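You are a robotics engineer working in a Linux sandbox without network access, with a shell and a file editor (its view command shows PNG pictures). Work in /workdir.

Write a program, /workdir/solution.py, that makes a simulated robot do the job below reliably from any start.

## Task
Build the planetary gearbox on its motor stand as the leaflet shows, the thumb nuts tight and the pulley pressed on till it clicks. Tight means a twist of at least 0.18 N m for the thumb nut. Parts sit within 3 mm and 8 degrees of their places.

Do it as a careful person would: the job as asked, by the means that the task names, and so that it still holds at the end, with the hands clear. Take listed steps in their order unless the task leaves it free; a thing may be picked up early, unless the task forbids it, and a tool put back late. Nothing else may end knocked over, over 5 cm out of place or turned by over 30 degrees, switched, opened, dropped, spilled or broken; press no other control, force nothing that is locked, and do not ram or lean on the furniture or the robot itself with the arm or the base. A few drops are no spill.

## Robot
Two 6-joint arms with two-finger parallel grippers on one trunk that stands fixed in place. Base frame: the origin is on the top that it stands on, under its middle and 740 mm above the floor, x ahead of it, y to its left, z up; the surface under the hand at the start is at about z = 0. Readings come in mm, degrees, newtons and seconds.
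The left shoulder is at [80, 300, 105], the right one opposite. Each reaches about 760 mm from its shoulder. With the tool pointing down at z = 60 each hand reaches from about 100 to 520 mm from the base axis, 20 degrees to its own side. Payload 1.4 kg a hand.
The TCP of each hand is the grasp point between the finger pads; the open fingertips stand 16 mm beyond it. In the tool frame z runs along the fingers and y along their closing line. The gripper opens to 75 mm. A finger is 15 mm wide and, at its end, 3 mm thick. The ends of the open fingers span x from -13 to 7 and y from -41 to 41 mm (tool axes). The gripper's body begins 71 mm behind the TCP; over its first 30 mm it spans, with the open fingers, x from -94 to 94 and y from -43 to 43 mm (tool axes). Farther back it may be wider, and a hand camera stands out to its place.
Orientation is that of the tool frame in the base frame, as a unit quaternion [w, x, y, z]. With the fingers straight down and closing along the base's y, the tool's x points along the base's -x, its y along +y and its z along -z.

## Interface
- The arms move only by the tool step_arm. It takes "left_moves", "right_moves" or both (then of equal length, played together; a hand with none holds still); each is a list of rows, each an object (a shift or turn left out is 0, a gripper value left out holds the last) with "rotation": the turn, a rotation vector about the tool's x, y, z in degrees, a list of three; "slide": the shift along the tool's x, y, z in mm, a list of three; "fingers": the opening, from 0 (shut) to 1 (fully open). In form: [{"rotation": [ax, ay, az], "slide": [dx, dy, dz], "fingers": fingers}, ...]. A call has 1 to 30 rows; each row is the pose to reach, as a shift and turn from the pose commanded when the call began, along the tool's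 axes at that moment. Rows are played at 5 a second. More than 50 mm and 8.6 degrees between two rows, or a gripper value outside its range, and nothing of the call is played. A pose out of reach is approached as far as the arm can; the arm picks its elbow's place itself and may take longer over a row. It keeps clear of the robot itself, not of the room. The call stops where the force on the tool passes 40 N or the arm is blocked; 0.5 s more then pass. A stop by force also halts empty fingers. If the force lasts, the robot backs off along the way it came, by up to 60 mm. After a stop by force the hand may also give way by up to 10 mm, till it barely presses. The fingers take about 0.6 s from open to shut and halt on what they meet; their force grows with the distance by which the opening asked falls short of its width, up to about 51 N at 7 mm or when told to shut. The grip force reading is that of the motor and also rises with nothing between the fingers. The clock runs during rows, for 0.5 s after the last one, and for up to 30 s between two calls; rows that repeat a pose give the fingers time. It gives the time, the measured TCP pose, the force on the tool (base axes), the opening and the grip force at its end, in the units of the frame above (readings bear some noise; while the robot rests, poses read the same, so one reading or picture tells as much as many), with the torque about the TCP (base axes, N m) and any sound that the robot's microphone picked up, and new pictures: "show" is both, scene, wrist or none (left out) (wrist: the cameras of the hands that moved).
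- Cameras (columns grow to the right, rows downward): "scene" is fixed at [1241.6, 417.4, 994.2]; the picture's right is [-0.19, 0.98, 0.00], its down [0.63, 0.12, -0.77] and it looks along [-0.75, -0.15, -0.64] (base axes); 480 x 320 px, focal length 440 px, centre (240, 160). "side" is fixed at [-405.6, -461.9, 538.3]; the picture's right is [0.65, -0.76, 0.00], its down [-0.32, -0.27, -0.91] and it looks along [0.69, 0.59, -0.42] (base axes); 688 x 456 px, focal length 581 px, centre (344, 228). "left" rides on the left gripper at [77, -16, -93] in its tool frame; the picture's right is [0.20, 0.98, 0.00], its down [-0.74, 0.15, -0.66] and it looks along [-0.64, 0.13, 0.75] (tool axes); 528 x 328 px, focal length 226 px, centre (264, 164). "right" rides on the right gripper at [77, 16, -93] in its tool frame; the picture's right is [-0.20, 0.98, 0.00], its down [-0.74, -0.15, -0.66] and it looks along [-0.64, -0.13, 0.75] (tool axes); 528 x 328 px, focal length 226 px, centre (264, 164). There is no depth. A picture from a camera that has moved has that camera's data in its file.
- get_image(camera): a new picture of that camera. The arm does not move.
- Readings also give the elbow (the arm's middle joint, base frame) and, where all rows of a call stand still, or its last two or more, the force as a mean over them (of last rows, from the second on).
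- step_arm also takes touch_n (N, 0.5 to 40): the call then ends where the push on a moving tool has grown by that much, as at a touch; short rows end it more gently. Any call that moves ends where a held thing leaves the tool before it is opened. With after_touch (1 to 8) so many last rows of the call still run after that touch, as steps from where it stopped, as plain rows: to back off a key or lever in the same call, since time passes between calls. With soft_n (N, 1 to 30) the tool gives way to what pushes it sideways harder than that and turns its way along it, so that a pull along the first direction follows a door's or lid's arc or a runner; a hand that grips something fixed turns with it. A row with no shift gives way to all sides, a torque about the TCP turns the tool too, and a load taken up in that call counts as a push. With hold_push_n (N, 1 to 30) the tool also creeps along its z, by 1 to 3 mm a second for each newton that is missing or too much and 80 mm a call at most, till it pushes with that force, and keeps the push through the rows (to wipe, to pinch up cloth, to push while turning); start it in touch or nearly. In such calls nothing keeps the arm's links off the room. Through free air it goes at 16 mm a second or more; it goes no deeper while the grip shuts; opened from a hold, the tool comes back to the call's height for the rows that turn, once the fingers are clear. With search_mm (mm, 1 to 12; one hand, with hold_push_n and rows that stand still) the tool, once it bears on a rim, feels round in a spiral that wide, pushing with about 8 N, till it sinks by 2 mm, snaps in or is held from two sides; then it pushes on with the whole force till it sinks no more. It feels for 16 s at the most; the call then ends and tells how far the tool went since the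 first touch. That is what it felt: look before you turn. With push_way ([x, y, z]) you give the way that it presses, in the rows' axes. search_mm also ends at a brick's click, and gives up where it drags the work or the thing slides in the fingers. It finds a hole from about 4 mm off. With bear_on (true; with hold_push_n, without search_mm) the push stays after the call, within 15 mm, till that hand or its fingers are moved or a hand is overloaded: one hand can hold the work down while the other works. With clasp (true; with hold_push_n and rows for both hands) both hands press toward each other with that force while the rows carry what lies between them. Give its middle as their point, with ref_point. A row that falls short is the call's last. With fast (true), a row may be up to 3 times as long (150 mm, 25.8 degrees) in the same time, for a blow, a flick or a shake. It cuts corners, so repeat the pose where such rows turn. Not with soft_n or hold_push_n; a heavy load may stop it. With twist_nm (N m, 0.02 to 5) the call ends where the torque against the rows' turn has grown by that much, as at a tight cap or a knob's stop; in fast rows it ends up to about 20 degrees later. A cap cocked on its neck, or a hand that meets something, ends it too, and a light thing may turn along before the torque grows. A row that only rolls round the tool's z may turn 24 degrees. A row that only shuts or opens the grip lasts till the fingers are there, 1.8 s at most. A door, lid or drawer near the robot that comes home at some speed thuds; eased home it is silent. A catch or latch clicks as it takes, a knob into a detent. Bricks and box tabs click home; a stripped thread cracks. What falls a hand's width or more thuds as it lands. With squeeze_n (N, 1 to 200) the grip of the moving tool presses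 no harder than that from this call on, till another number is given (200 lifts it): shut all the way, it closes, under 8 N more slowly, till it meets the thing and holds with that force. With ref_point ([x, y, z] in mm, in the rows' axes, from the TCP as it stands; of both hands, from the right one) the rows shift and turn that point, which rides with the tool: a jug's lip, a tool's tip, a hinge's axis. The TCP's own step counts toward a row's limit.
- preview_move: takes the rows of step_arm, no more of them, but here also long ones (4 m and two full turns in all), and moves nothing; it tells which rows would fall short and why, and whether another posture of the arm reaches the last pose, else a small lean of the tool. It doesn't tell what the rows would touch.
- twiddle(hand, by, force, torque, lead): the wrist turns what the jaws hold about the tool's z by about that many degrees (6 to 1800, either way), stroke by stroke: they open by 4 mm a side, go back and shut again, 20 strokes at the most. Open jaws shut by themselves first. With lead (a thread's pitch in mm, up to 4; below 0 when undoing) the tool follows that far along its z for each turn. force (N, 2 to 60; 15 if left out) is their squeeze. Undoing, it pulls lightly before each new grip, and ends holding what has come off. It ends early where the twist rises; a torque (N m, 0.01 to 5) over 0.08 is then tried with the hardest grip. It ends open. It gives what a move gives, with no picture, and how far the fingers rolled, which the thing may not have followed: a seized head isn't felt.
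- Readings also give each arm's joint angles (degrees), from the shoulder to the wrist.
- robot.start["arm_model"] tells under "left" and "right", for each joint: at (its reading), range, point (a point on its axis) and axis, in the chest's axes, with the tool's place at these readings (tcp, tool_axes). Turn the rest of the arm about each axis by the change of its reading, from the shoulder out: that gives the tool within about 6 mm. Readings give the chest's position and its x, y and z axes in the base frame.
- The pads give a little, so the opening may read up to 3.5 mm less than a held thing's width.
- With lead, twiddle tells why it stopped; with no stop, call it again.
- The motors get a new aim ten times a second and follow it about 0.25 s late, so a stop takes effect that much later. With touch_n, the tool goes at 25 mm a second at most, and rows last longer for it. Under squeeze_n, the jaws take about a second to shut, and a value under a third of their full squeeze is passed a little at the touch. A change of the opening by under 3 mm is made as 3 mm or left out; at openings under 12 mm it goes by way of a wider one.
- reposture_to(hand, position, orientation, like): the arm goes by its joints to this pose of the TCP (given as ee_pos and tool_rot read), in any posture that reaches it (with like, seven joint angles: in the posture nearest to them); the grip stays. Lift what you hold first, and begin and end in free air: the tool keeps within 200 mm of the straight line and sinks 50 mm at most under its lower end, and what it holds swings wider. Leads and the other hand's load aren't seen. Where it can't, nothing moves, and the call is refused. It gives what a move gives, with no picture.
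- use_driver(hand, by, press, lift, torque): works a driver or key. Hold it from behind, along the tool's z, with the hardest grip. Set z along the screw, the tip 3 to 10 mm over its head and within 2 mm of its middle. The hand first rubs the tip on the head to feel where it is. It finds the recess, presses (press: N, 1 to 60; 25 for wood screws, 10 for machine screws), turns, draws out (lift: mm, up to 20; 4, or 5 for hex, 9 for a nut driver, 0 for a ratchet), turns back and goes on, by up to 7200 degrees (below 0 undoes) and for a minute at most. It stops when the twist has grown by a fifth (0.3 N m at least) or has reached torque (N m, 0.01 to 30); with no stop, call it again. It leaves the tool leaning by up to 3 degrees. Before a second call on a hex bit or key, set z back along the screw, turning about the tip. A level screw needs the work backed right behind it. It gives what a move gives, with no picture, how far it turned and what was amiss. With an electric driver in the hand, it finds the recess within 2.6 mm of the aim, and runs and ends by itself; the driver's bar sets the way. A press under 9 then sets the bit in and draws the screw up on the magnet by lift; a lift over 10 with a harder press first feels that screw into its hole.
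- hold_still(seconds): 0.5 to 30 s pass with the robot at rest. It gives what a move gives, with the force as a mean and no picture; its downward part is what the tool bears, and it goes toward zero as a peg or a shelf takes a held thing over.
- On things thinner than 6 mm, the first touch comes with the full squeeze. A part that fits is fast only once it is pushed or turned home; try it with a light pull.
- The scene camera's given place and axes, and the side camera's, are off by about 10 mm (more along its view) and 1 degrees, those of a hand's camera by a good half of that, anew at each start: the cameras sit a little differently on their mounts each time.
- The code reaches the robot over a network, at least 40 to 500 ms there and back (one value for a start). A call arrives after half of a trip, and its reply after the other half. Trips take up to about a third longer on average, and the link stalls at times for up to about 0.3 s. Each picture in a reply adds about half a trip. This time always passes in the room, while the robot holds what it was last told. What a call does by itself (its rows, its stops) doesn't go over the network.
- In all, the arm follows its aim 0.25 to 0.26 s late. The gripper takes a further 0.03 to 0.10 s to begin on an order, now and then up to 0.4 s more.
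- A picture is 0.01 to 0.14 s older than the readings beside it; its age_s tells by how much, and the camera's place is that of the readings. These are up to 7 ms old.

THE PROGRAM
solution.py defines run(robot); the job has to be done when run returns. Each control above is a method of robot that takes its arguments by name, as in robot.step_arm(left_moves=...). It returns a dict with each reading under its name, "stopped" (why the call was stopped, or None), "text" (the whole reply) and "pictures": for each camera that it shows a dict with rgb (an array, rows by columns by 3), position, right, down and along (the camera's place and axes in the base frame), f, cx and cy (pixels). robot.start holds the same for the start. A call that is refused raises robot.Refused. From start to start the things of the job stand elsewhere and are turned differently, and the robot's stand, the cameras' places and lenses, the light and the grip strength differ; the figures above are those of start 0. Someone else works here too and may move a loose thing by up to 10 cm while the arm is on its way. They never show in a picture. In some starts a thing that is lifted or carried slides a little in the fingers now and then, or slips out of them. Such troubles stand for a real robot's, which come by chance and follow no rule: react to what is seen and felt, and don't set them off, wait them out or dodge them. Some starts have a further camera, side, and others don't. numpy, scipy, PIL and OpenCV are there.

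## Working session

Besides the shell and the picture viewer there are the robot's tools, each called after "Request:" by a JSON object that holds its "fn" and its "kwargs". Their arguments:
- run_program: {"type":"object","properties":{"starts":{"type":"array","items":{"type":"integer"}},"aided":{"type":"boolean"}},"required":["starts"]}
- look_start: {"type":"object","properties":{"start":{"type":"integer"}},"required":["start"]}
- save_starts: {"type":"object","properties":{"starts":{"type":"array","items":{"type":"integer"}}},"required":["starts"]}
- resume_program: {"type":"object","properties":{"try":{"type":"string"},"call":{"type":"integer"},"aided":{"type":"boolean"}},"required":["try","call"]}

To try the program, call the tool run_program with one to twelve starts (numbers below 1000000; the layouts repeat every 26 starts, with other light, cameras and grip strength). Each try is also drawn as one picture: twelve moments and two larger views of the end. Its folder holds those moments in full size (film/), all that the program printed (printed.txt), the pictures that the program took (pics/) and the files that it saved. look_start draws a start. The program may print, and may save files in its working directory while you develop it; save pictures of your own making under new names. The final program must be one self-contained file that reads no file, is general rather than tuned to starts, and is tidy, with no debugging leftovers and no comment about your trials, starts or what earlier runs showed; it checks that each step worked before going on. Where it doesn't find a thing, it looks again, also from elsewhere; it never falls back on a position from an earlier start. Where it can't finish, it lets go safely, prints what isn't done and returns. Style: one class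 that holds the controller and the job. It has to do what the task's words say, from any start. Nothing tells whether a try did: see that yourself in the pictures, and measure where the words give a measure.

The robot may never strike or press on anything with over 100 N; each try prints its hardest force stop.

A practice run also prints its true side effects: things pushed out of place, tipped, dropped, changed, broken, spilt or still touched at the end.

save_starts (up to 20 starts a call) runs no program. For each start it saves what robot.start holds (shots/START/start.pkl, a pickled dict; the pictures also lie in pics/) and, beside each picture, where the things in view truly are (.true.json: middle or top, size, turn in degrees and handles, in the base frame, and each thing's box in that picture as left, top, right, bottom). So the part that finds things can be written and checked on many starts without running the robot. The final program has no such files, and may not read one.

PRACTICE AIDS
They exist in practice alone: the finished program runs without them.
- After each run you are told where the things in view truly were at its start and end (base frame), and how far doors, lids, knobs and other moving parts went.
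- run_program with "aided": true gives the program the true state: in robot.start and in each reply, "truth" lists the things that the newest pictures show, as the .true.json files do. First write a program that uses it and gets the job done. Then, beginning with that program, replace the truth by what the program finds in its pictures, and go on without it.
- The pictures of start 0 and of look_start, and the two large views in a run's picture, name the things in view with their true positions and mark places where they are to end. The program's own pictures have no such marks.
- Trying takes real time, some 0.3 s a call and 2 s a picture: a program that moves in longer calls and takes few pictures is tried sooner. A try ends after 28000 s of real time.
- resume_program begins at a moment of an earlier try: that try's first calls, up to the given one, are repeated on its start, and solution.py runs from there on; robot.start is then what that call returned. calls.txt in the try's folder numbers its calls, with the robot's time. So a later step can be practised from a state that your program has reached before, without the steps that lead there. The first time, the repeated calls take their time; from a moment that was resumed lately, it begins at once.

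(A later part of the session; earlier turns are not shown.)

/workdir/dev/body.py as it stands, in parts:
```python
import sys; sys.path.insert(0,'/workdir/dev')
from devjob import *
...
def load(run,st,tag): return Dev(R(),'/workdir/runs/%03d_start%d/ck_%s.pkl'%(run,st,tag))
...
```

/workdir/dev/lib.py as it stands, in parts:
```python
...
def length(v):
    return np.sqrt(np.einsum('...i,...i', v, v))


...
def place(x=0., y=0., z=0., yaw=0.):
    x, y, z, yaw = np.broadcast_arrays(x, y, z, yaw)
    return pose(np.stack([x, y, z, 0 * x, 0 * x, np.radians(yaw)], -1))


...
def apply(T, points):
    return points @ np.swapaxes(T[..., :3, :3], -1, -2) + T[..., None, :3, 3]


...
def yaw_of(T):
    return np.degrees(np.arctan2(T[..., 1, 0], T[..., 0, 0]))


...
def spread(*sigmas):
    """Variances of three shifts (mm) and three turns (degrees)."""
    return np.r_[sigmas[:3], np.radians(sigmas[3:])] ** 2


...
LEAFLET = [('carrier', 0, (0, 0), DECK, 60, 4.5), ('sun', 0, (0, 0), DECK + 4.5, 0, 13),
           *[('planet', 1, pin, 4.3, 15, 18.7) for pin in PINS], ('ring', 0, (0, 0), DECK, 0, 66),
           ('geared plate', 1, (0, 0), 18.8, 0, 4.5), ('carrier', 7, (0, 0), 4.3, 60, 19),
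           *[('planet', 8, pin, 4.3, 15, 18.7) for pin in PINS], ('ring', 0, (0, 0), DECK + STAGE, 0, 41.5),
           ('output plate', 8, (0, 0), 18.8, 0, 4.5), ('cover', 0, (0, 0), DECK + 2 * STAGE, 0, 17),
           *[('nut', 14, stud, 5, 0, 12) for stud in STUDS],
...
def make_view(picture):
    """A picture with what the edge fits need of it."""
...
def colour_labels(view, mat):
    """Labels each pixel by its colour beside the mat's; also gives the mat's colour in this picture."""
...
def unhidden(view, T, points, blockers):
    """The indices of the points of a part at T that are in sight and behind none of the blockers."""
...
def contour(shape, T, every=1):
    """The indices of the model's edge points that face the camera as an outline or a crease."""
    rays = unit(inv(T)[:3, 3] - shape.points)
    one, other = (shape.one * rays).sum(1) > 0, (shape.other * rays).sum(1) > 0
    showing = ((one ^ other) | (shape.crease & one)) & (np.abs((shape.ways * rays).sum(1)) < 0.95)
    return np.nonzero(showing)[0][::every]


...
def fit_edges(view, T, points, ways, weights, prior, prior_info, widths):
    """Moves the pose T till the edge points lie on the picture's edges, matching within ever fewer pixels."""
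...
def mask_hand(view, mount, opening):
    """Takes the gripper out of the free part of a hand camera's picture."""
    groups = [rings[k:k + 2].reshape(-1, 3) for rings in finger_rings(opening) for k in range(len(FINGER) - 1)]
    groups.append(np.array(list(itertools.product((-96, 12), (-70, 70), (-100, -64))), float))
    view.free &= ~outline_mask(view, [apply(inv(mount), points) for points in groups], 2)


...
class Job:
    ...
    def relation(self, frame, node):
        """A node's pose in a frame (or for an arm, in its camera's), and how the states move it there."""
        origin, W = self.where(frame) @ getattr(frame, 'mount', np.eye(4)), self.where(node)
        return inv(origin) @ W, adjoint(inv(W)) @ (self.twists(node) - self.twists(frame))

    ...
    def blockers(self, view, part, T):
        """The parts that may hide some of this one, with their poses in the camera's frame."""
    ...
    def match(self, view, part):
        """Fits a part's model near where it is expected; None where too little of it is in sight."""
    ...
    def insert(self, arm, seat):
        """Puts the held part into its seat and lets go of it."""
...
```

```bash
cd /workdir && grep -v "stops so far': [0-9]*}$" runs/032_start2/printed.txt | cut -c1-210 | sed -n '1,34p'; echo ...; grep -v "stops so far': [0-9]*}$" runs/032_start2/printed.txt | cut -c1-250 | awk '/^== 09/{p=1} /^== 11/{p=0} p' | sed 's/TRUE stand.*gear([^)]*)/TRUE../' | head -130
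```

```text
19 bear(257,82)[4 -] carr(188,430)[2 0] carr(297,513)[3 -0] cove(460,-333)[7 0] gear(455,470)[5 -0] nut(169,99) nut(310,-373) outp(315,395)[4 0] plan(165,295)[4 -] plan(179,-107)[6 -] plan(244,-55)[5 -] plan(29
== survey call 62 t=112 real 71 cpu 18
  grasp carrier left at [188. 430.] cost 0.3 tilt 0 direct True q [-39.  -6. 129.  55.  91. -24.]
    width 60.5 inhand [ 0.23  0.02  1.09 -0.03 -0.14  0.06]
    #76 line up [-1.33 -0.2   6.97  0.07  0.14 -0.18] true [-1.97 -0.03  6.   -1.  ]
    #78 line up [-0.69  0.16  7.73 -0.07 -0.14 -0.02] true [-0.97 -0.11  7.    0.  ]
    #80 line up [0.38 1.05 7.37 0.26 0.03 0.02] true [-0.02  0.94  6.    0.  ]
    #82 line up [ 0.01 -0.1   7.34  0.22  0.06 -0.23] true [-0.97  0.02  6.   -1.  ]
    #83 sink -0.7 [ 0.02 -0.16  4.9  -0.57  0.29  0.12] 
    #84 wriggle [-0.29  0.05  0.97 -0.03  0.08 -0.38] 
    #85 sink -3.0 [-0.6   0.21  1.02  0.02  0.33 -0.02] 
    #86 seen [-0.16  0.22  1.19  0.    0.21 -0.  ] true [-0.02  0.94  0.    0.  ]
    #90 free [-0.07  0.38  1.68 -0.01 -0.35  0.18] true [-1.02  0.89  0.    0.  ]
  TRUE stand [379.55  99.49] -93.0 carr(1.0 -0.9 56.0 y-60 t0)
== 01 call 90 t=171 real 123 cpu 23
  TRUE stand [379.55  99.49] -93.0 carr(1.0 -0.9 56.0 y-60 t0)
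== fail1 call 94 t=181 real 129 cpu 24
Step 2: the sun is not where it was seen.
  grasp sun right at [ 625. -121.] cost 12.9 tilt 38 direct False q [16. 51. 57. 34. 83. -9.]
    #104 down [ 1.02  0.51  1.21  0.07  0.32 -0.  ] 
    width 32.4 inhand [ 0.4   0.    1.79  0.01 -0.4   0.18]
  grasp sun left at [139.  13.] cost 1.0 tilt 0 direct True q [ 67.   9. 115.  54.  91.  81.]
    width 32.8 inhand [ 0.1   0.83  0.02  0.05 -0.09  0.01]
    #130 line up [ 0.47 -0.84 13.68  0.01  0.21 -0.37] true [ 0.35 -1.55 13.5   0.  ]
    #132 line up [-0.51 -0.21 17.24  0.22  0.02 -0.18] true [-0.2  -0.71 17.5   0.  ]
    #134 line up [ 0.61 -0.57 16.51 -0.09 -0.07  0.13] true [ 0.35 -1.55 16.5   0.  ]
    #136 line up [-0.89  0.66 15.24  0.06  0.07  0.12] true [-0.74  0.13 15.5   0.  ]
    #138 line up [-0.07 -0.32 16.45  0.16 -0.    0.02] true [-0.2  -0.71 16.5   0.  ]
    #139 sink 8.0 [ 0.28 -0.26  9.17  0.05  0.05 -0.08] 
    #140 sink 1.2 [-0.14 -0.59  2.76  0.   -0.05 -0.08] 
    #141 sink -3.0 [ 0.44  0.54  0.48  0.16 -0.59  0.01] 
    #142 seen [ 0.2   0.29  0.67  0.19 -0.52  0.06] true [-0.2  -0.71  0.5   0.  ]
    #146 free [ 0.02  0.07  0.39  0.49 -0.29  0.14] true [-0.2  -0.71  0.5   0.  ]
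  TRUE stand [379.55  99.49] -93.0 carr(0.9 0.8 56.0 y-55 t0) sun(0.5 -0.5 61.0 y0 t0)
...
== 09 call 356 t=726 real 979 cpu 71
    #363 settle [-0.28 -0.14 -0.26 -0.05  0.01 -0.05] 
  grasp planet left at [ 419. -111.] cost 5.8 tilt 20 direct True q [49. 62. 31. 65. 92.  2.]
    #365 down [ 0.13  0.31  1.8  -0.18 -0.11 -0.02] 
    width 32.8 inhand [-0.31  1.05  0.52 -0.09 -0.01  0.41]
    #373 line up [-1.34 -0.39 19.72 -0.45 -0.1  -0.06] true [-2.38 -3.23 23.7  -0.22]
    #375 line up [-0.17  0.56 21.86  0.04  0.08 -0.1 ] true [-1.74 -1.97 25.7  -0.22]
    #377 line up [ 0.6  -1.12 22.67  0.19  0.14  0.01] true [-0.18 -3.57 26.7  -0.22]
    #379 line up [-0.77 -0.18 21.15 -0.19 -0.02 -0.  ] true [-1.43 -2.93 24.7  -0.22]
    #381 line up [ 0.41 -0.35 20.21 -0.36 -0.13 -0.1 ] true [-0.48 -2.62 23.7  -0.22]
    #382 sink 12.2 [-0.82  0.63 12.47  0.11 -0.16  0.13] 
    #383 sink 4.5 [ 0.9   1.45  5.52  0.37 -0.25  0.08] 
    #384 sink -2.5 [-0.94  0.59 -2.56 -0.09 -0.   -0.08] 
    #385 sink -3.0 [-0.13  1.72 -2.4   0.39 -0.25  0.08] 
   look 138 BAD ['planet 0.28 c1.00 s4 e0.2 x1.8']
    #386 seen [ 0.18  2.43 -2.26  0.34 -0.24 -1.09] true [ 0.63 -0.01  0.7  -1.22]
    #390 free [-0.18  3.   -2.73  0.75 -0.09 -1.94] true [ 0.1   0.27  0.7  -0.22]
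  TRUE.. carr(-0.0 -0.1 79.0 y-59 t0) plan(14.7 26.4 84.
== fail3 call 390 t=793 real 1133 cpu 75
Step 10: the planet does not sit in its place.
  grasp planet left at [-17.  27.] cost 0.9 tilt 10 direct True q [33. 29. 68. 70. 91. -1.]
   look 143 BAD ['planet 0.40 c1.00 s0 e0.2 x1.6']
    width 32.8 inhand [-0.67 -0.42 -0.62 -0.39  0.3   0.9 ]
    #406 line up [-0.53 -0.41 20.7  -0.26  0.07  0.1 ] true [-0.28 -1.93 23.7  -0.22]
    #408 line up [-0.21  1.02 24.34  0.22  0.05  0.05] true [-0.57 -0.97 27.7  -0.22]
    #410 line up [ 0.98  0.56 20.65 -0.33 -0.06 -0.  ] true [ 1.63 -1.35 23.7  -0.22]
    #412 line up [ 0.16 -2.08 20.15 -0.53  0.01 -0.03] true [ 0.29 -3.85 23.7  -0.22]
    #414 line up [ 0.6   0.42 22.39  0.08 -0.07 -0.19] true [ 0.67 -1.64 25.7  -0.22]
    #415 sink 13.7 [ 1.09  1.06 15.15  0.43  0.13  0.3 ] 
    #416 sink 7.1 [-1.23  1.76  7.96  0.57  0.11  0.41] 
    #417 sink -0.0 [-0.92  0.86  0.38  0.37  0.04 -0.08] 
    #418 sink -3.0 [ 0.21  1.48 -2.44  0.48  0.03  0.18] 
   look 150 BAD ['planet 0.38 c1.00 s1 e0.2 x1.6']
    #419 seen [ 0.2   1.91 -2.16  0.51  0.16 -1.1 ] true [-0.33 -0.28  0.7  -1.22]
    #423 free [ 0.17  2.13 -2.38  0.69  0.43 -1.47] true [ 0.63 -0.01  0.7  -1.22]
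  TRUE.. carr(0.0 -1.0 79.0 y-58 t0) plan(14.7 25.4 84.
== fail4 call 423 t=852 real 1318 cpu 81
Step 10: the planet does not sit in its place.
  grasp planet left at [-16.  27.] cost 0.8 tilt 10 direct True q [34. 29. 68. 70. 92. -0.]
   look 155 BAD ['planet 0.38 c1.00 s0 e0.2 x1.6']
    width 32.8 inhand [-0.69 -0.77 -0.9  -0.56  0.14  0.37]
    #438 line up [-0.51  0.6  21.16 -0.03  0.16 -0.07] true [-1.29 -0.55 24.7  -0.22]
    #440 line up [ 0.24 -0.44 23.62  0.2   0.06 -0.05] true [-0.06 -1.24 26.7  -0.22]
    #442 line up [ 0.72 -0.15 19.44 -0.6  -0.15 -0.01] true [-0.06 -1.24 22.7  -0.22]
    #444 line up [-0.94 -0.04 22.36  0.1   0.14 -0.01] true [-1.02 -1.51 25.7  -0.22]
    #446 line up [-0.88 -0.05 22.75  0.15 -0.02  0.15] true [-1.02 -1.51 25.7  -0.22]
    #447 sink 13.7 [ 0.69  0.84 13.74  0.06 -0.24  0.02] 
    #448 sink 5.7 [ 1.01  1.    5.09  0.3  -0.01  0.04] 
    #449 sink -2.9 [ 1.21  2.11 -2.35  0.44  0.11 -0.1 ] 
    #450 sink -3.0 [ 1.57  1.65 -2.54  0.33 -0.01 -0.11] 
    #451 seen [ 0.3   1.71 -2.21  0.4  -0.16  0.23] true [-0.33 -0.28  0.7  -0.22]
    #455 free [ 0.36  1.57 -2.5   0.29 -0.36  0.16] true [-0.33 -0.28  0.7  -0.22]
  TRUE.. carr(0.0 -1.0 79.0 y-58 t0) plan(13.7 25.3 84.
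== fail5 call 455 t=910 real 1555 cpu 85
Step 10: the planet does not sit in its place.
  grasp planet left at [-16.  27.] cost 0.8 tilt 10 direct True q [33. 29. 68. 71. 91.  1.]
    width 32.8 inhand [-0.4   0.2   0.71 -0.31  0.08 -1.7 ]
    #470 line up [-0.64 -0.5  18.83 -0.49  0.1   0.23] true [-0.28 -1.93 21.7  -0.22]
   look 170 BAD ['planet 0.36 c1.00 s1 e0.2 x1.3']
    #472 line up [ 1.26  0.24 23.39 -0.16  0.04 -0.36] true [ 1.63 -1.35 26.7  -0.22]
    #474 line up [ 0.13 -0.33 20.4  -0.31  0.06  0.15] true [ 0.67 -1.64 23.7  -0.22]
    #475 sink 12.4 [ 0.11  0.7  12.63  0.42 -0.01 -0.14] 
    #476 sink 4.6 [-0.56  1.33  6.22  0.54 -0.03  0.11] 
    #477 sink -1.8 [-0.37  1.41 -1.61  0.54  0.32  0.14] 
    #478 sink -3.0 [-0.25  1.41 -2.19  0.43  0.22 -0.09] 
    #479 seen [-0.55  1.65 -1.95  0.44  0.37 -1.12] true [-0.33 -0.28  0.7  -1.22]
    #483 free [-0.48  2.14 -2.53  0.5   0.41 -0.87] true [-0.6   0.68  0.7  -1.22]
  TRUE.. carr(0.1 -2.0 79.0 y-58 t0) plan(13.7 25.3 84.
== fail6 call 483 t=960 real 1806 cpu 90
Step 10: the planet does not sit in its place.
  grasp planet left at [-17.  27.] cost 0.8 tilt 10 direct True q [33. 29. 68. 70. 91. -0.]
    width 32.8 inhand [-0.3   0.81  2.48 -0.02 -0.3   1.1 ]
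   look 179 BAD ['planet 0.38 c1.00 s1 e0.2 x1.4']
    #498 line up [-0.21  0.17 23.   -0.09 -0.06 -0.26] true [-0.99 -2.28 26.7  -0.22]
    #499 sink 13.7 [-1.52 -0.51 15.12 -0.22 -0.09 -0.12] 
    #500 sink 7.1 [-0.58  0.29  8.98  0.13 -0.22 -0.16] 
    #501 sink 1.0 [-0.24  1.64  1.54  0.25  0.11 -0.03] 
    #502 sink -3.0 [-0.27  0.5  -2.15  0.12 -0.02  0.1 ] 
    #503 seen [ 0.16  1.76 -1.3   0.15 -0.09  0.42] true [0.48 0.14 1.7  0.78]
    #507 free [ 0.24  1.64 -1.32  0.76  0.2  -0.16] true [0.48 0.14 0.7  0.78]
  TRUE.. carr(-0.9 -1.8 79.0 y-56 t0) plan(12.7 25.2 84.
== 10 call 507 t=1003 real 1971 cpu 93
  grasp planet right at [ 298. -218.] cost 8.5 tilt 0 direct False q [ 14.   8. 118.  54.  88.  29.]
    width 32.8 inhand [-0.31 -0.16  0.56 -0.06  0.19  0.27]
  grasp planet left at [170.  10.] cost 1.0 tilt 0 direct True q [ 63.  15. 108.  55.  91.  61.]
    width 32.8 inhand [-0.9   0.63  0.49 -0.   -0.18  0.18]
   look 190 BAD ['planet 0.36 c1.00 s0 e0.3 x1.2']
   look 191 BAD ['planet 0.35 c1.00 s0 e0.3 x1.2']
    #540 line up [-0.84 -0.59 21.54 -0.1   0.01  0.12] true [-0.28 -1.08 23.7   0.08]
   look 192 BAD ['planet 0.39 c1.00 s0 e0.3 x1.2']
    #542 line up [-0.58 -0.07 20.79  0.08  0.02  0.03] true [-1.03 -0.43 22.7   0.08]
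   look 193 BAD ['planet 0.34 c1.00 s0 e0.3 x1.2']
    #544 line up [ 1.23  0.03 20.58  0.05 -0.37 -0.07] true [ 1.79 -0.23 22.7   0.08]
   look 194 BAD ['planet 0.38 c1.00 s1 e0.3 x1.2', 'planet 0.38 c1.00 s1 e0.4 x1.2']
    #546 line up [-0.56  0.24 21.43 -0.03  0.09  0.07] true [-0.38  0.33 23.7   0.08]
    #547 sink 13.4 [-1.3  -0.26 14.1  -0.03  0.21 -0.01] 
    #548 sink 6.1 [-1.89 -0.06  8.23 -0.15  0.56 -0.11] 
    #549 sink 0.2 [-1.26 -0.64  1.26  0.1   0.35 -0.1 ] 
    #550 sink -3.0 [-1.56 -0.48 -0.96  0.09  0.58  0.06] 
   look 195 BAD ['planet 0.37 c1.00 s0 e1.0 x1.6', 'planet 0.34 c1.00 s0 e0.2 x1.4']
  TRUE.. carr(-1.0 -0.9 79.0 y-57 t0) plan(12.7 25.2 84
== fail7 call 551 t=1095 real 2210 cpu 100
Step 11: the planet is not seen in the fingers.
   look 197 BAD ['planet 0.39 c1.00 s1 e0.3 x1.2']
   look 198 BAD ['planet 0.38 c1.00 s0 e0.3 x1.2']
    #557 line up [-0.02  0.32 23.08  0.08  0.1   0.08] true [ 1.03  0.43 24.7   0.08]
    #558 sink 13.7 [ 0.39  0.05 14.34 -0.01  0.11 -0.17] 
    #559 sink 6.3 [-0.67 -0.84  6.82 -0.11  0.12 -0.01] 
    #560 sink -1.2 [-1.05 -0.02 -1.2  -0.09  0.12 -0.18] 
    #561 sink -3.0 [-1.18 -0.7  -1.14 -0.22  0.47 -0.02] 
   look 199 BAD ['planet 0.39 c1.00 s0 e1.0 x1.6', 'planet 0.34 c1.00 s0 e0.2 x1.4']
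  TRUE.. carr(-1.0 -0.9 79.0 y-57 t0) plan(11.7 26.1 
== fail8 call 562 t=1118 real 2430 cpu 102
Step 11: the planet is not seen in the fingers.
  grasp planet left at [261. 489.] cost 0.2 tilt 0 direct True q [-41.  13. 111.  54.  91. -13.]
    width 32.8 inhand [ 0.45 -0.73  0.03 -0.22 -0.    0.21]
   look 206 BAD ['planet 0.36 c1.00 s0 e0.3 x1.2']
   look 207 BAD ['planet 0.38 c1.00 s0 e0.3 x1.2']
    #585 line up [ 0.06 -0.11 20.74 -0.07 -0.27  0.08] true [-0.38  0.33 21.7   0.08]
    #586 sink 12.7 [ 0.16  0.02 12.14  0.05 -0.14  0.07] 
    #587 sink 4.1 [ 0.3  -0.42  3.84 -0.05 -0.25  0.07] 
    #588 sink -3.0 [ 0.07 -1.1  -0.63 -0.28  0.21  0.05] 
   look 208 BAD ['planet 0.39 c1.00 s0 e0.9 x1.6', 'planet 0.33 c1.00 s1 e0.2 x1.4', 'planet 0.39 c1.00 s0 e0.2 x1.3']
  TRUE.. carr(-1.0 -0.9 79.0 y-57 t0) plan(12.7 25.2 84
== fail9 call 589 t=1172 real 2622 cpu 106
Step 11: the planet is not seen in the fingers.
   look 210 BAD ['planet 0.39 c1.00 s0 e0.3 x1.2']
   look 211 BAD ['planet 0.37 c1.00 s0 e0.3 x1.2']
    #595 line up [-0.47 -0.7  22.37  0.09  0.18  0.08] true [-0.13  0.62 23.7   1.08]
   look 212 BAD ['planet 0.35 c1.00 s0 e0.3 x1.2']
```

```bash
cd /workdir && L=runs/032_start2/look; python3 dev/sheet.py view/a.png 2 0.75 0 $L/136.jpg $L/138.jpg $L/139.jpg $L/195.jpg; cat dev/sheet.py | head -12
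```

```text
import sys, cv2, numpy as np, glob
def sheet(ims,out,cols=3,scale=1,rot=False):
    ims=[cv2.rotate(i,cv2.ROTATE_180) if rot else i for i in ims]
    ims=[cv2.resize(i,None,fx=scale,fy=scale,interpolation=cv2.INTER_CUBIC) for i in ims]
    H=max(i.shape[0] for i in ims); W=max(i.shape[1] for i in ims)
    ims=[cv2.copyMakeBorder(i,0,H-i.shape[0],0,W-i.shape[1],cv2.BORDER_CONSTANT) for i in ims]
    while len(ims)%cols: ims.append(ims[0]*0)
    cv2.imwrite(out,np.vstack([np.hstack(ims[j:j+cols]) for j in range(0,len(ims),cols)]))
if __name__=='__main__':
    out=sys.argv[1]; cols=int(sys.argv[2]); sc=float(sys.argv[3]); rot=int(sys.argv[4])
    sheet([cv2.imread(f) for f in sys.argv[5:]],out,cols,sc,rot)
```

View /workdir/view/a.png

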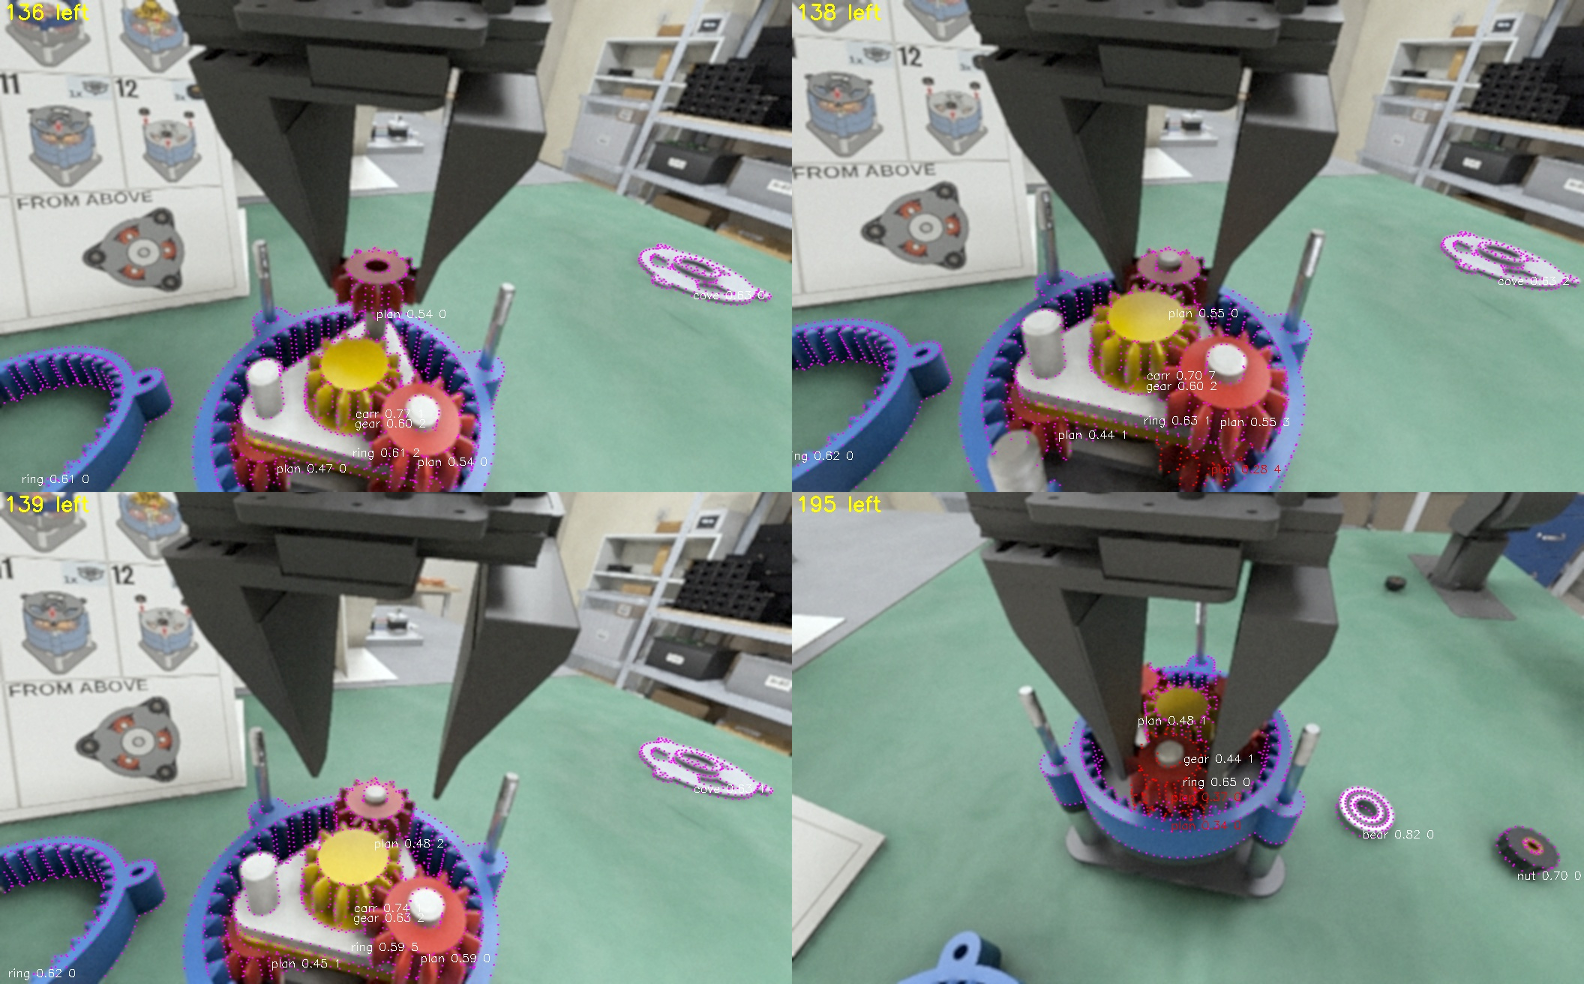

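```bash
cd /workdir && cat > dev/errs.py <<'E'
import re,sys,glob,numpy as np
np.set_printoptions(precision=1,suppress=True,linewidth=200)
for d in sorted(glob.glob('/workdir/runs/%s_start*'%sys.argv[1])):
    cur=None; out=[]; E=[]; nl=nw=0
    for l in open(d+'/printed.txt'):
        m=re.match(r'  grasp (\w+).* tilt (\d+)',l)
        if m: cur=m.group(1)[:4]+m.group(2)
        nw+='wriggle' in l
        m=re.search(r'line up \[(.*?)\] true \[(.*?)\]',l); nl+='line up' in l
        if m: a,b=np.fromstring(m.group(1),sep=' '),np.fromstring(m.group(2),sep=' '); E.append(a[:3]-b[:3])
        if re.match(r'== \d',l):
            if E: e=np.mean(E,0); out.append('%s(%.1f %.1f|%d,%d)'%(cur,np.hypot(*e[:2]),e[2],nl,nw))
            E=[]; nl=nw=0
    print(d[-7:],' '.join(out))
E
python3 dev/errs.py 032
```

```text
_start0 carr0(0.6 1.3|1,0) sun0(0.1 -0.1|5,0) plan0(1.1 -0.8|3,0) plan0(0.6 -1.3|3,0) plan0(0.8 -0.5|3,0) ring10(0.0 0.4|5,0) gear0(0.5 -0.2|3,0) carr0(0.7 1.4|4,2) plan0(0.7 -1.5|3,0) plan15(0.7 -2.7|3,0) plan0(0.7 -1.8|5,0) ring10(0.7 0.7|5,0) outp0(0.1 -0.9|1,0) cove0(0.2 0.6|2,0) bear10(1.7 -1.3|4,0)
start14 carr0(0.7 0.8|3,0)
start16 carr0(0.4 0.9|22,8) sun10(0.3 0.1|15,6) plan10(0.3 -1.4|2,2) plan10(0.2 -1.1|5,0) plan20(0.7 -0.8|3,2) ring20(0.4 0.2|4,0) gear0(0.5 -0.7|5,0) carr10(0.5 0.5|5,0) plan30(0.5 -1.3|5,0) plan15(0.4 -1.3|5,3) plan10(0.5 -1.4|5,1) ring20(0.2 0.2|5,1) outp10(0.8 -0.2|4,2) cove10(0.5 0.5|5,0)
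_start2 carr0(0.6 1.1|4,1) sun0(0.6 -0.1|5,0) plan0(1.3 -1.8|3,0) plan0(1.0 -2.4|2,1) plan10(0.9 -2.0|4,0) ring10(1.1 0.4|5,0) gear0(0.0 -0.6|1,0) carr10(0.1 -0.2|5,0) plan0(1.8 -2.6|5,0) plan10(1.9 -3.4|19,0) plan0(0.9 -1.6|15,0) ring10(1.2 0.3|2,0) outp0(0.3 -0.2|3,0) cove30(0.5 0.8|10,0)
start24 carr0(0.2 1.1|5,0) sun10(0.3 -0.5|2,0) plan10(0.5 -0.8|5,0) plan10(0.4 -1.1|2,0) plan10(0.8 -1.2|4,0) ring20(0.3 0.4|5,0) gear10(0.3 -0.7|3,0) carr10(0.4 0.1|5,0) plan30(0.4 -1.0|4,0) plan30(0.5 -1.2|2,0) plan30(0.7 -1.0|2,0) ring20(0.3 0.2|4,2) outp10(0.7 -0.2|5,1) cove30(0.7 0.5|18,7) bear15(0.6 -0.2|4,3)
_start3 carr20(0.2 1.0|10,8) sun10(0.1 0.1|7,2) plan0(0.5 -0.8|2,0) plan0(0.6 -0.9|4,0) plan0(0.2 -1.4|1,1) ring10(0.1 0.5|4,0) gear30(0.2 -0.6|2,0) carr0(0.4 0.6|18,12) plan0(1.0 -1.6|4,0) plan0(0.6 -1.4|4,0)
_start6 carr30(0.6 1.3|8,4) sun0(0.8 -0.0|3,0) plan0(1.1 -1.9|2,0) plan0(0.6 -2.0|4,0) plan0(1.1 -1.4|2,0) ring10(1.0 0.6|4,0) gear0(0.7 0.0|5,0) carr0(0.3 1.2|5,0) plan0(0.8 -2.2|1,0) plan0(2.1 -2.7|5,0) plan0(1.2 -2.5|1,0) ring20(0.7 0.6|4,0) outp0(0.9 -0.1|5,0) cove0(0.3 0.4|5,0) bear0(0.2 0.3|5,0)
_start8 carr0(0.3 0.7|20,12) sun0(0.6 0.2|3,1) plan0(0.4 -1.5|4,2) plan0(0.6 -1.6|5,0) plan0(0.4 -1.1|5,0) ring10(0.8 0.5|4,0) gear0(1.0 -0.1|1,0) carr0(0.4 -0.0|3,1) plan10(0.6 -1.4|3,0) plan30(0.5 -1.3|2,0)
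```

```bash
cd /workdir && ls runs/032_start2/pics | head -8; ls runs/032_start2/pics | wc -l; cat runs/032_start2/pics/$(ls runs/032_start2/pics | grep json | sed -n 100p) | head -c 900; echo; sed -n 385,392p runs/032_start2/calls.txt; ls runs/032_start2/pics | sed -n 270,285p
```

```text
000_left.json
000_left.png
000_right.json
000_right.png
000_scene.json
000_scene.png
000_side.json
000_side.png
860
{"position": [340.8, 164.9, 231.4], "right": [0.4329, 0.9012, -0.0229], "down": [0.5408, -0.2392, 0.8064], "along": [0.7213, -0.3615, -0.5909], "f": 226.4, "cx": 264.0, "cy": 164.0, "age_s": 0.019}
385 788.2 s step_arm
386 788.3 s get_image
387 789.6 s step_arm
388 790.6 s step_arm
389 793.1 s step_arm
390 793.2 s get_image
391 794.4 s step_arm
392 796.6 s step_arm
124_right.png
126_right.json
126_right.png
131_right.json
131_right.png
136_right.json
136_right.png
142_right.json
142_right.png
146_left.json
146_left.png
149_left.json
149_left.png
152_left.json
152_left.png
157_left.json
```

```bash
cd /workdir && cat > dev/gamma.py <<'E'
import sys; sys.path.insert(0,'/workdir/dev')
from body import *
import glob
def picture(run,st,n):
    f=sorted(glob.glob('/workdir/runs/%03d_start%d/pics/%03d_*.png'%(run,st,n)))
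    if not f: return None,None
    d=json.load(open(f[0][:-3]+'json')); d['rgb']=cv2.imread(f[0])[:,:,::-1]; return d,f[0][:-4].split('_')[-1]
if __name__=='__main__':
  for st in map(int,sys.argv[1:]):
    res={}
    for k in range(1,15):
        if not os.path.exists('/workdir/runs/032_start%d/ck_%02d.pkl'%(st,k)): continue
        j=load(32,st,'%02d'%k); d,side=picture(32,st,j.robot.n)
        if d is None: continue
        arm=j.arms[side=='right']
        for p in j.built[1:]:
            kind,base,at,h,turn,e=LEAFLET[j.built.index(p)-1]; p.T=place(*at,h+0.2*(kind=='planet'),yaw_of(p.T))
        for g in 1,1.5,2.2:
            v=make_view(d); v.arm=arm; mask_hand(v,arm.mount,arm.width); v.labels,_=colour_labels(v,arm.mat_colour)
            lin=cv2.GaussianBlur(np.float32(150*(d['rgb']/150.)**g/g**0.5),(0,0),0.6)
            out={}
            for p in j.built:
                f=j.match(v,p)
                if not f or f.exposed<0.45 or f.score<0.4: continue
                sh=p.shape; T0=j.relation(arm,p)[0]; bl=j.blockers(v,p,T0); i=contour(sh,f.T); i=i[unhidden(v,f.T,sh.points[i],[(sh,f.T)]+bl)]
                keep=v.image; v.image=lin
                ff=fit_edges(v,f.T,sh.points[i],sh.ways[i],sh.weights[i],T0,np.diag(1/spread(5,5,5,.1,.1,3)),(1.1,0.8,0.8)); v.image=keep
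                c=np.array([[0,0,sh.height/2]]); out[p.number]=(p.kind,100*(length(apply(ff.T,c))/length(apply(T0,c))-1)[0])
            for kind,e in out.values(): res.setdefault((kind,g),[]).append(e)
    print(st,' | '.join('%s %s'%(kind[:4],' '.join('%.1f'%np.mean(res[kind,g]) for g in (1,1.5,2.2))+' sd '+' '.join('%.1f'%np.std(res[kind,g]) for g in (1,2.2))) for kind in j.shapes if (kind,1) in res),flush=True)
E
export OMP_NUM_THREADS=1; python3 dev/gamma.py 2 6 0 > /tmp/g1.txt 2>&1 & python3 dev/gamma.py 16 24 8 3; wait; cat /tmp/g1.txt
```

```text
16 sun 3.2 3.2 3.3 sd 0.0 0.0
24 ring 3.9 3.9 3.8 sd 0.0 0.0
8 sun -0.0 0.0 0.1 sd 0.0 0.0 | plan -0.2 -0.1 0.2 sd 0.0 0.0
3 
2 sun 2.3 1.9 1.9 sd 0.0 0.0 | plan -0.5 -0.8 -0.7 sd 0.0 0.0
6 
0 
```

```bash
cd /workdir && grep get_image runs/032_start2/calls.txt | awk '{printf "%s ",$1}' | cut -c1-300; echo; ls runs/032_start2/pics | grep png | sort -n | awk -F_ '{printf "%s ",$1}' | cut -c1-300; echo;  grep -c get_image runs/032_start2/calls.txt; ls runs/032_start2/pics | grep -c png;  ls runs/032_start2/pics | grep png | sort -n | tail -2; tail -4 runs/032_start2/calls.txt
```

```text
2 4 6 8 10 12 14 16 18 21 23 25 27 29 31 33 35 37 40 42 45 47 50 53 55 58 60 62 65 67 70 74 76 78 80 82 86 90 94 97 100 102 106 110 115 119 121 124 128 130 132 134 136 138 142 146 150 153 155 158 162 164 166 168 173 177 181 183 186 190 192 194 199 203 207 209 212 216 218 220 222 224 229 233 236 238 

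000 000 000 000 002 005 007 010 013 015 018 020 023 027 029 032 034 037 039 042 044 047 051 053 057 059 063 067 069 073 075 078 082 084 088 093 095 098 100 103 108 112 117 121 124 126 131 136 142 146 149 152 157 159 161 164 166 168 173 177 182 185 187 191 195 197 200 202 207 212 216 218 222 226 228 

426
430
1229_left.png
1238_left.png
1168 2276.4 s get_image
1169 2279.1 s step_arm
1170 2281.8 s step_arm
1171 2283.2 s step_arm
```

```bash
cd /workdir && python3 - <<'E'
s=open('dev/gamma.py').read()
s=s.replace("""    f=sorted(glob.glob('/workdir/runs/%03d_start%d/pics/%03d_*.png'%(run,st,n)))
    if not f: return None,None
""","""    D='/workdir/runs/%03d_start%d/'%(run,st); calls=[int(l.split()[0]) for l in open(D+'calls.txt') if 'get_image' in l]
    if n not in calls: return None,None
    f=sorted(glob.glob(D+'pics/*.png'),key=lambda p:int(os.path.basename(p).split('_')[0]))[4+calls.index(n):]
""")
open('dev/gamma.py','w').write(s)
E
export OMP_NUM_THREADS=1; python3 dev/gamma.py 2 6 0 > /tmp/g1.txt 2>&1 & python3 dev/gamma.py 16 24 8 3; wait; cat /tmp/g1.txt
```

```text
16 stan -0.1 -0.1 -0.1 sd 0.1 0.1 | carr -0.5 -0.5 -0.4 sd 0.2 0.2 | sun -0.5 -0.4 -0.3 sd 0.4 0.2 | plan -0.2 -0.1 0.1 sd 0.5 0.3 | ring 0.1 0.1 0.1 sd 0.1 0.1 | gear -0.1 0.0 0.1 sd 0.0 0.0 | outp -0.3 -0.2 -0.1 sd 0.0 0.0 | cove 0.1 0.2 0.2 sd 0.0 0.0
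24 stan -0.0 -0.0 -0.1 sd 0.1 0.1 | carr -0.7 -0.6 -0.5 sd 0.1 0.0 | sun -0.5 -0.4 -0.3 sd 0.2 0.2 | plan -0.3 -0.2 -0.0 sd 0.6 0.4 | ring -0.0 -0.0 -0.0 sd 0.2 0.2 | gear -0.3 -0.1 0.0 sd 0.0 0.0 | outp -0.6 -0.3 -0.2 sd 0.0 0.0 | cove -0.1 -0.0 -0.0 sd 0.0 0.0
8 stan -0.0 -0.0 -0.1 sd 0.1 0.0 | carr -0.7 -0.5 -0.4 sd 0.3 0.2 | sun -0.1 -0.1 0.0 sd 0.2 0.3 | plan -0.1 -0.0 0.2 sd 0.3 0.2 | ring 0.0 0.0 0.1 sd 0.1 0.1 | gear -0.5 -0.2 0.0 sd 0.0 0.0
3 stan -0.0 -0.0 -0.1 sd 0.1 0.1 | carr -1.0 -0.8 -0.6 sd 0.3 0.3 | sun -0.3 -0.2 -0.1 sd 0.3 0.4 | plan -0.4 -0.2 0.2 sd 0.3 0.5 | ring -0.0 -0.1 -0.0 sd 0.1 0.1 | gear 0.0 0.1 0.2 sd 0.1 0.3
2 stan 0.2 0.1 0.1 sd 0.0 0.1 | carr -1.3 -0.9 -0.6 sd 0.2 0.2 | sun -0.7 -0.6 -0.4 sd 0.7 0.2 | plan -0.9 -0.6 -0.1 sd 0.7 0.3 | ring 0.1 0.1 0.2 sd 0.2 0.1 | gear -1.2 -0.6 -0.3 sd 0.0 0.0 | outp -0.8 -0.3 0.1 sd 0.0 0.0 | cove 0.1 0.1 0.1 sd 0.0 0.0
6 stan 0.1 0.0 -0.0 sd 0.1 0.1 | carr -1.4 -1.1 -0.8 sd 0.5 0.4 | sun -0.8 -0.6 -0.3 sd 0.6 0.2 | plan -1.0 -0.6 -0.2 sd 0.5 0.4 | ring 0.1 0.1 0.1 sd 0.1 0.1 | gear -0.8 -0.6 -0.5 sd 0.6 0.1 | outp -1.7 -1.4 -1.0 sd 0.0 0.0 | cove -0.1 -0.1 -0.1 sd 0.0 0.0
0 stan 0.1 0.1 0.1 sd 0.1 0.1 | carr -0.8 -0.7 -0.6 sd 0.4 0.3 | sun -0.4 -0.3 -0.1 sd 0.4 0.2 | plan -0.3 -0.1 0.1 sd 0.5 0.2 | ring -0.0 -0.0 0.0 sd 0.1 0.1 | gear -0.7 -0.6 -0.5 sd 0.0 0.1 | outp -0.8 -0.6 -0.4 sd 0.0 0.0 | cove -0.1 -0.1 -0.1 sd 0.0 0.0
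```

```bash
cd /workdir && cat > /tmp/c.py <<'E'
import sys; sys.path.insert(0,'/workdir/dev')
from gamma import *
j=load(32,14,'fail1'); ims=[]
for n in 61,65,70:
    d,side=picture(32,14,n)
    if d is None: continue
    arm=j.arms[side=='right']; v=make_view(d); mask_hand(v,arm.mount,33); lab,m=colour_labels(v,arm.mat_colour); print(n,m,arm.mat_colour)
    pal=np.array([(0,120,0),(128,128,128),(0,0,255),(0,128,255),(0,255,255),(255,0,0)],np.uint8)
    ims.append(np.hstack([d['rgb'][::-1,::-1,::-1],pal[lab][::-1,::-1]]))
cv2.imwrite('/workdir/view/a.png',cv2.resize(np.vstack(ims),None,fx=1.3,fy=1.3))
E
python3 /tmp/c.py
```

```text
61 [-0.28 -0.13] [-0.31 -0.16]
65 [-0.29 -0.13] [-0.31 -0.16]
70 [-0.31 -0.16] [-0.31 -0.16]
```

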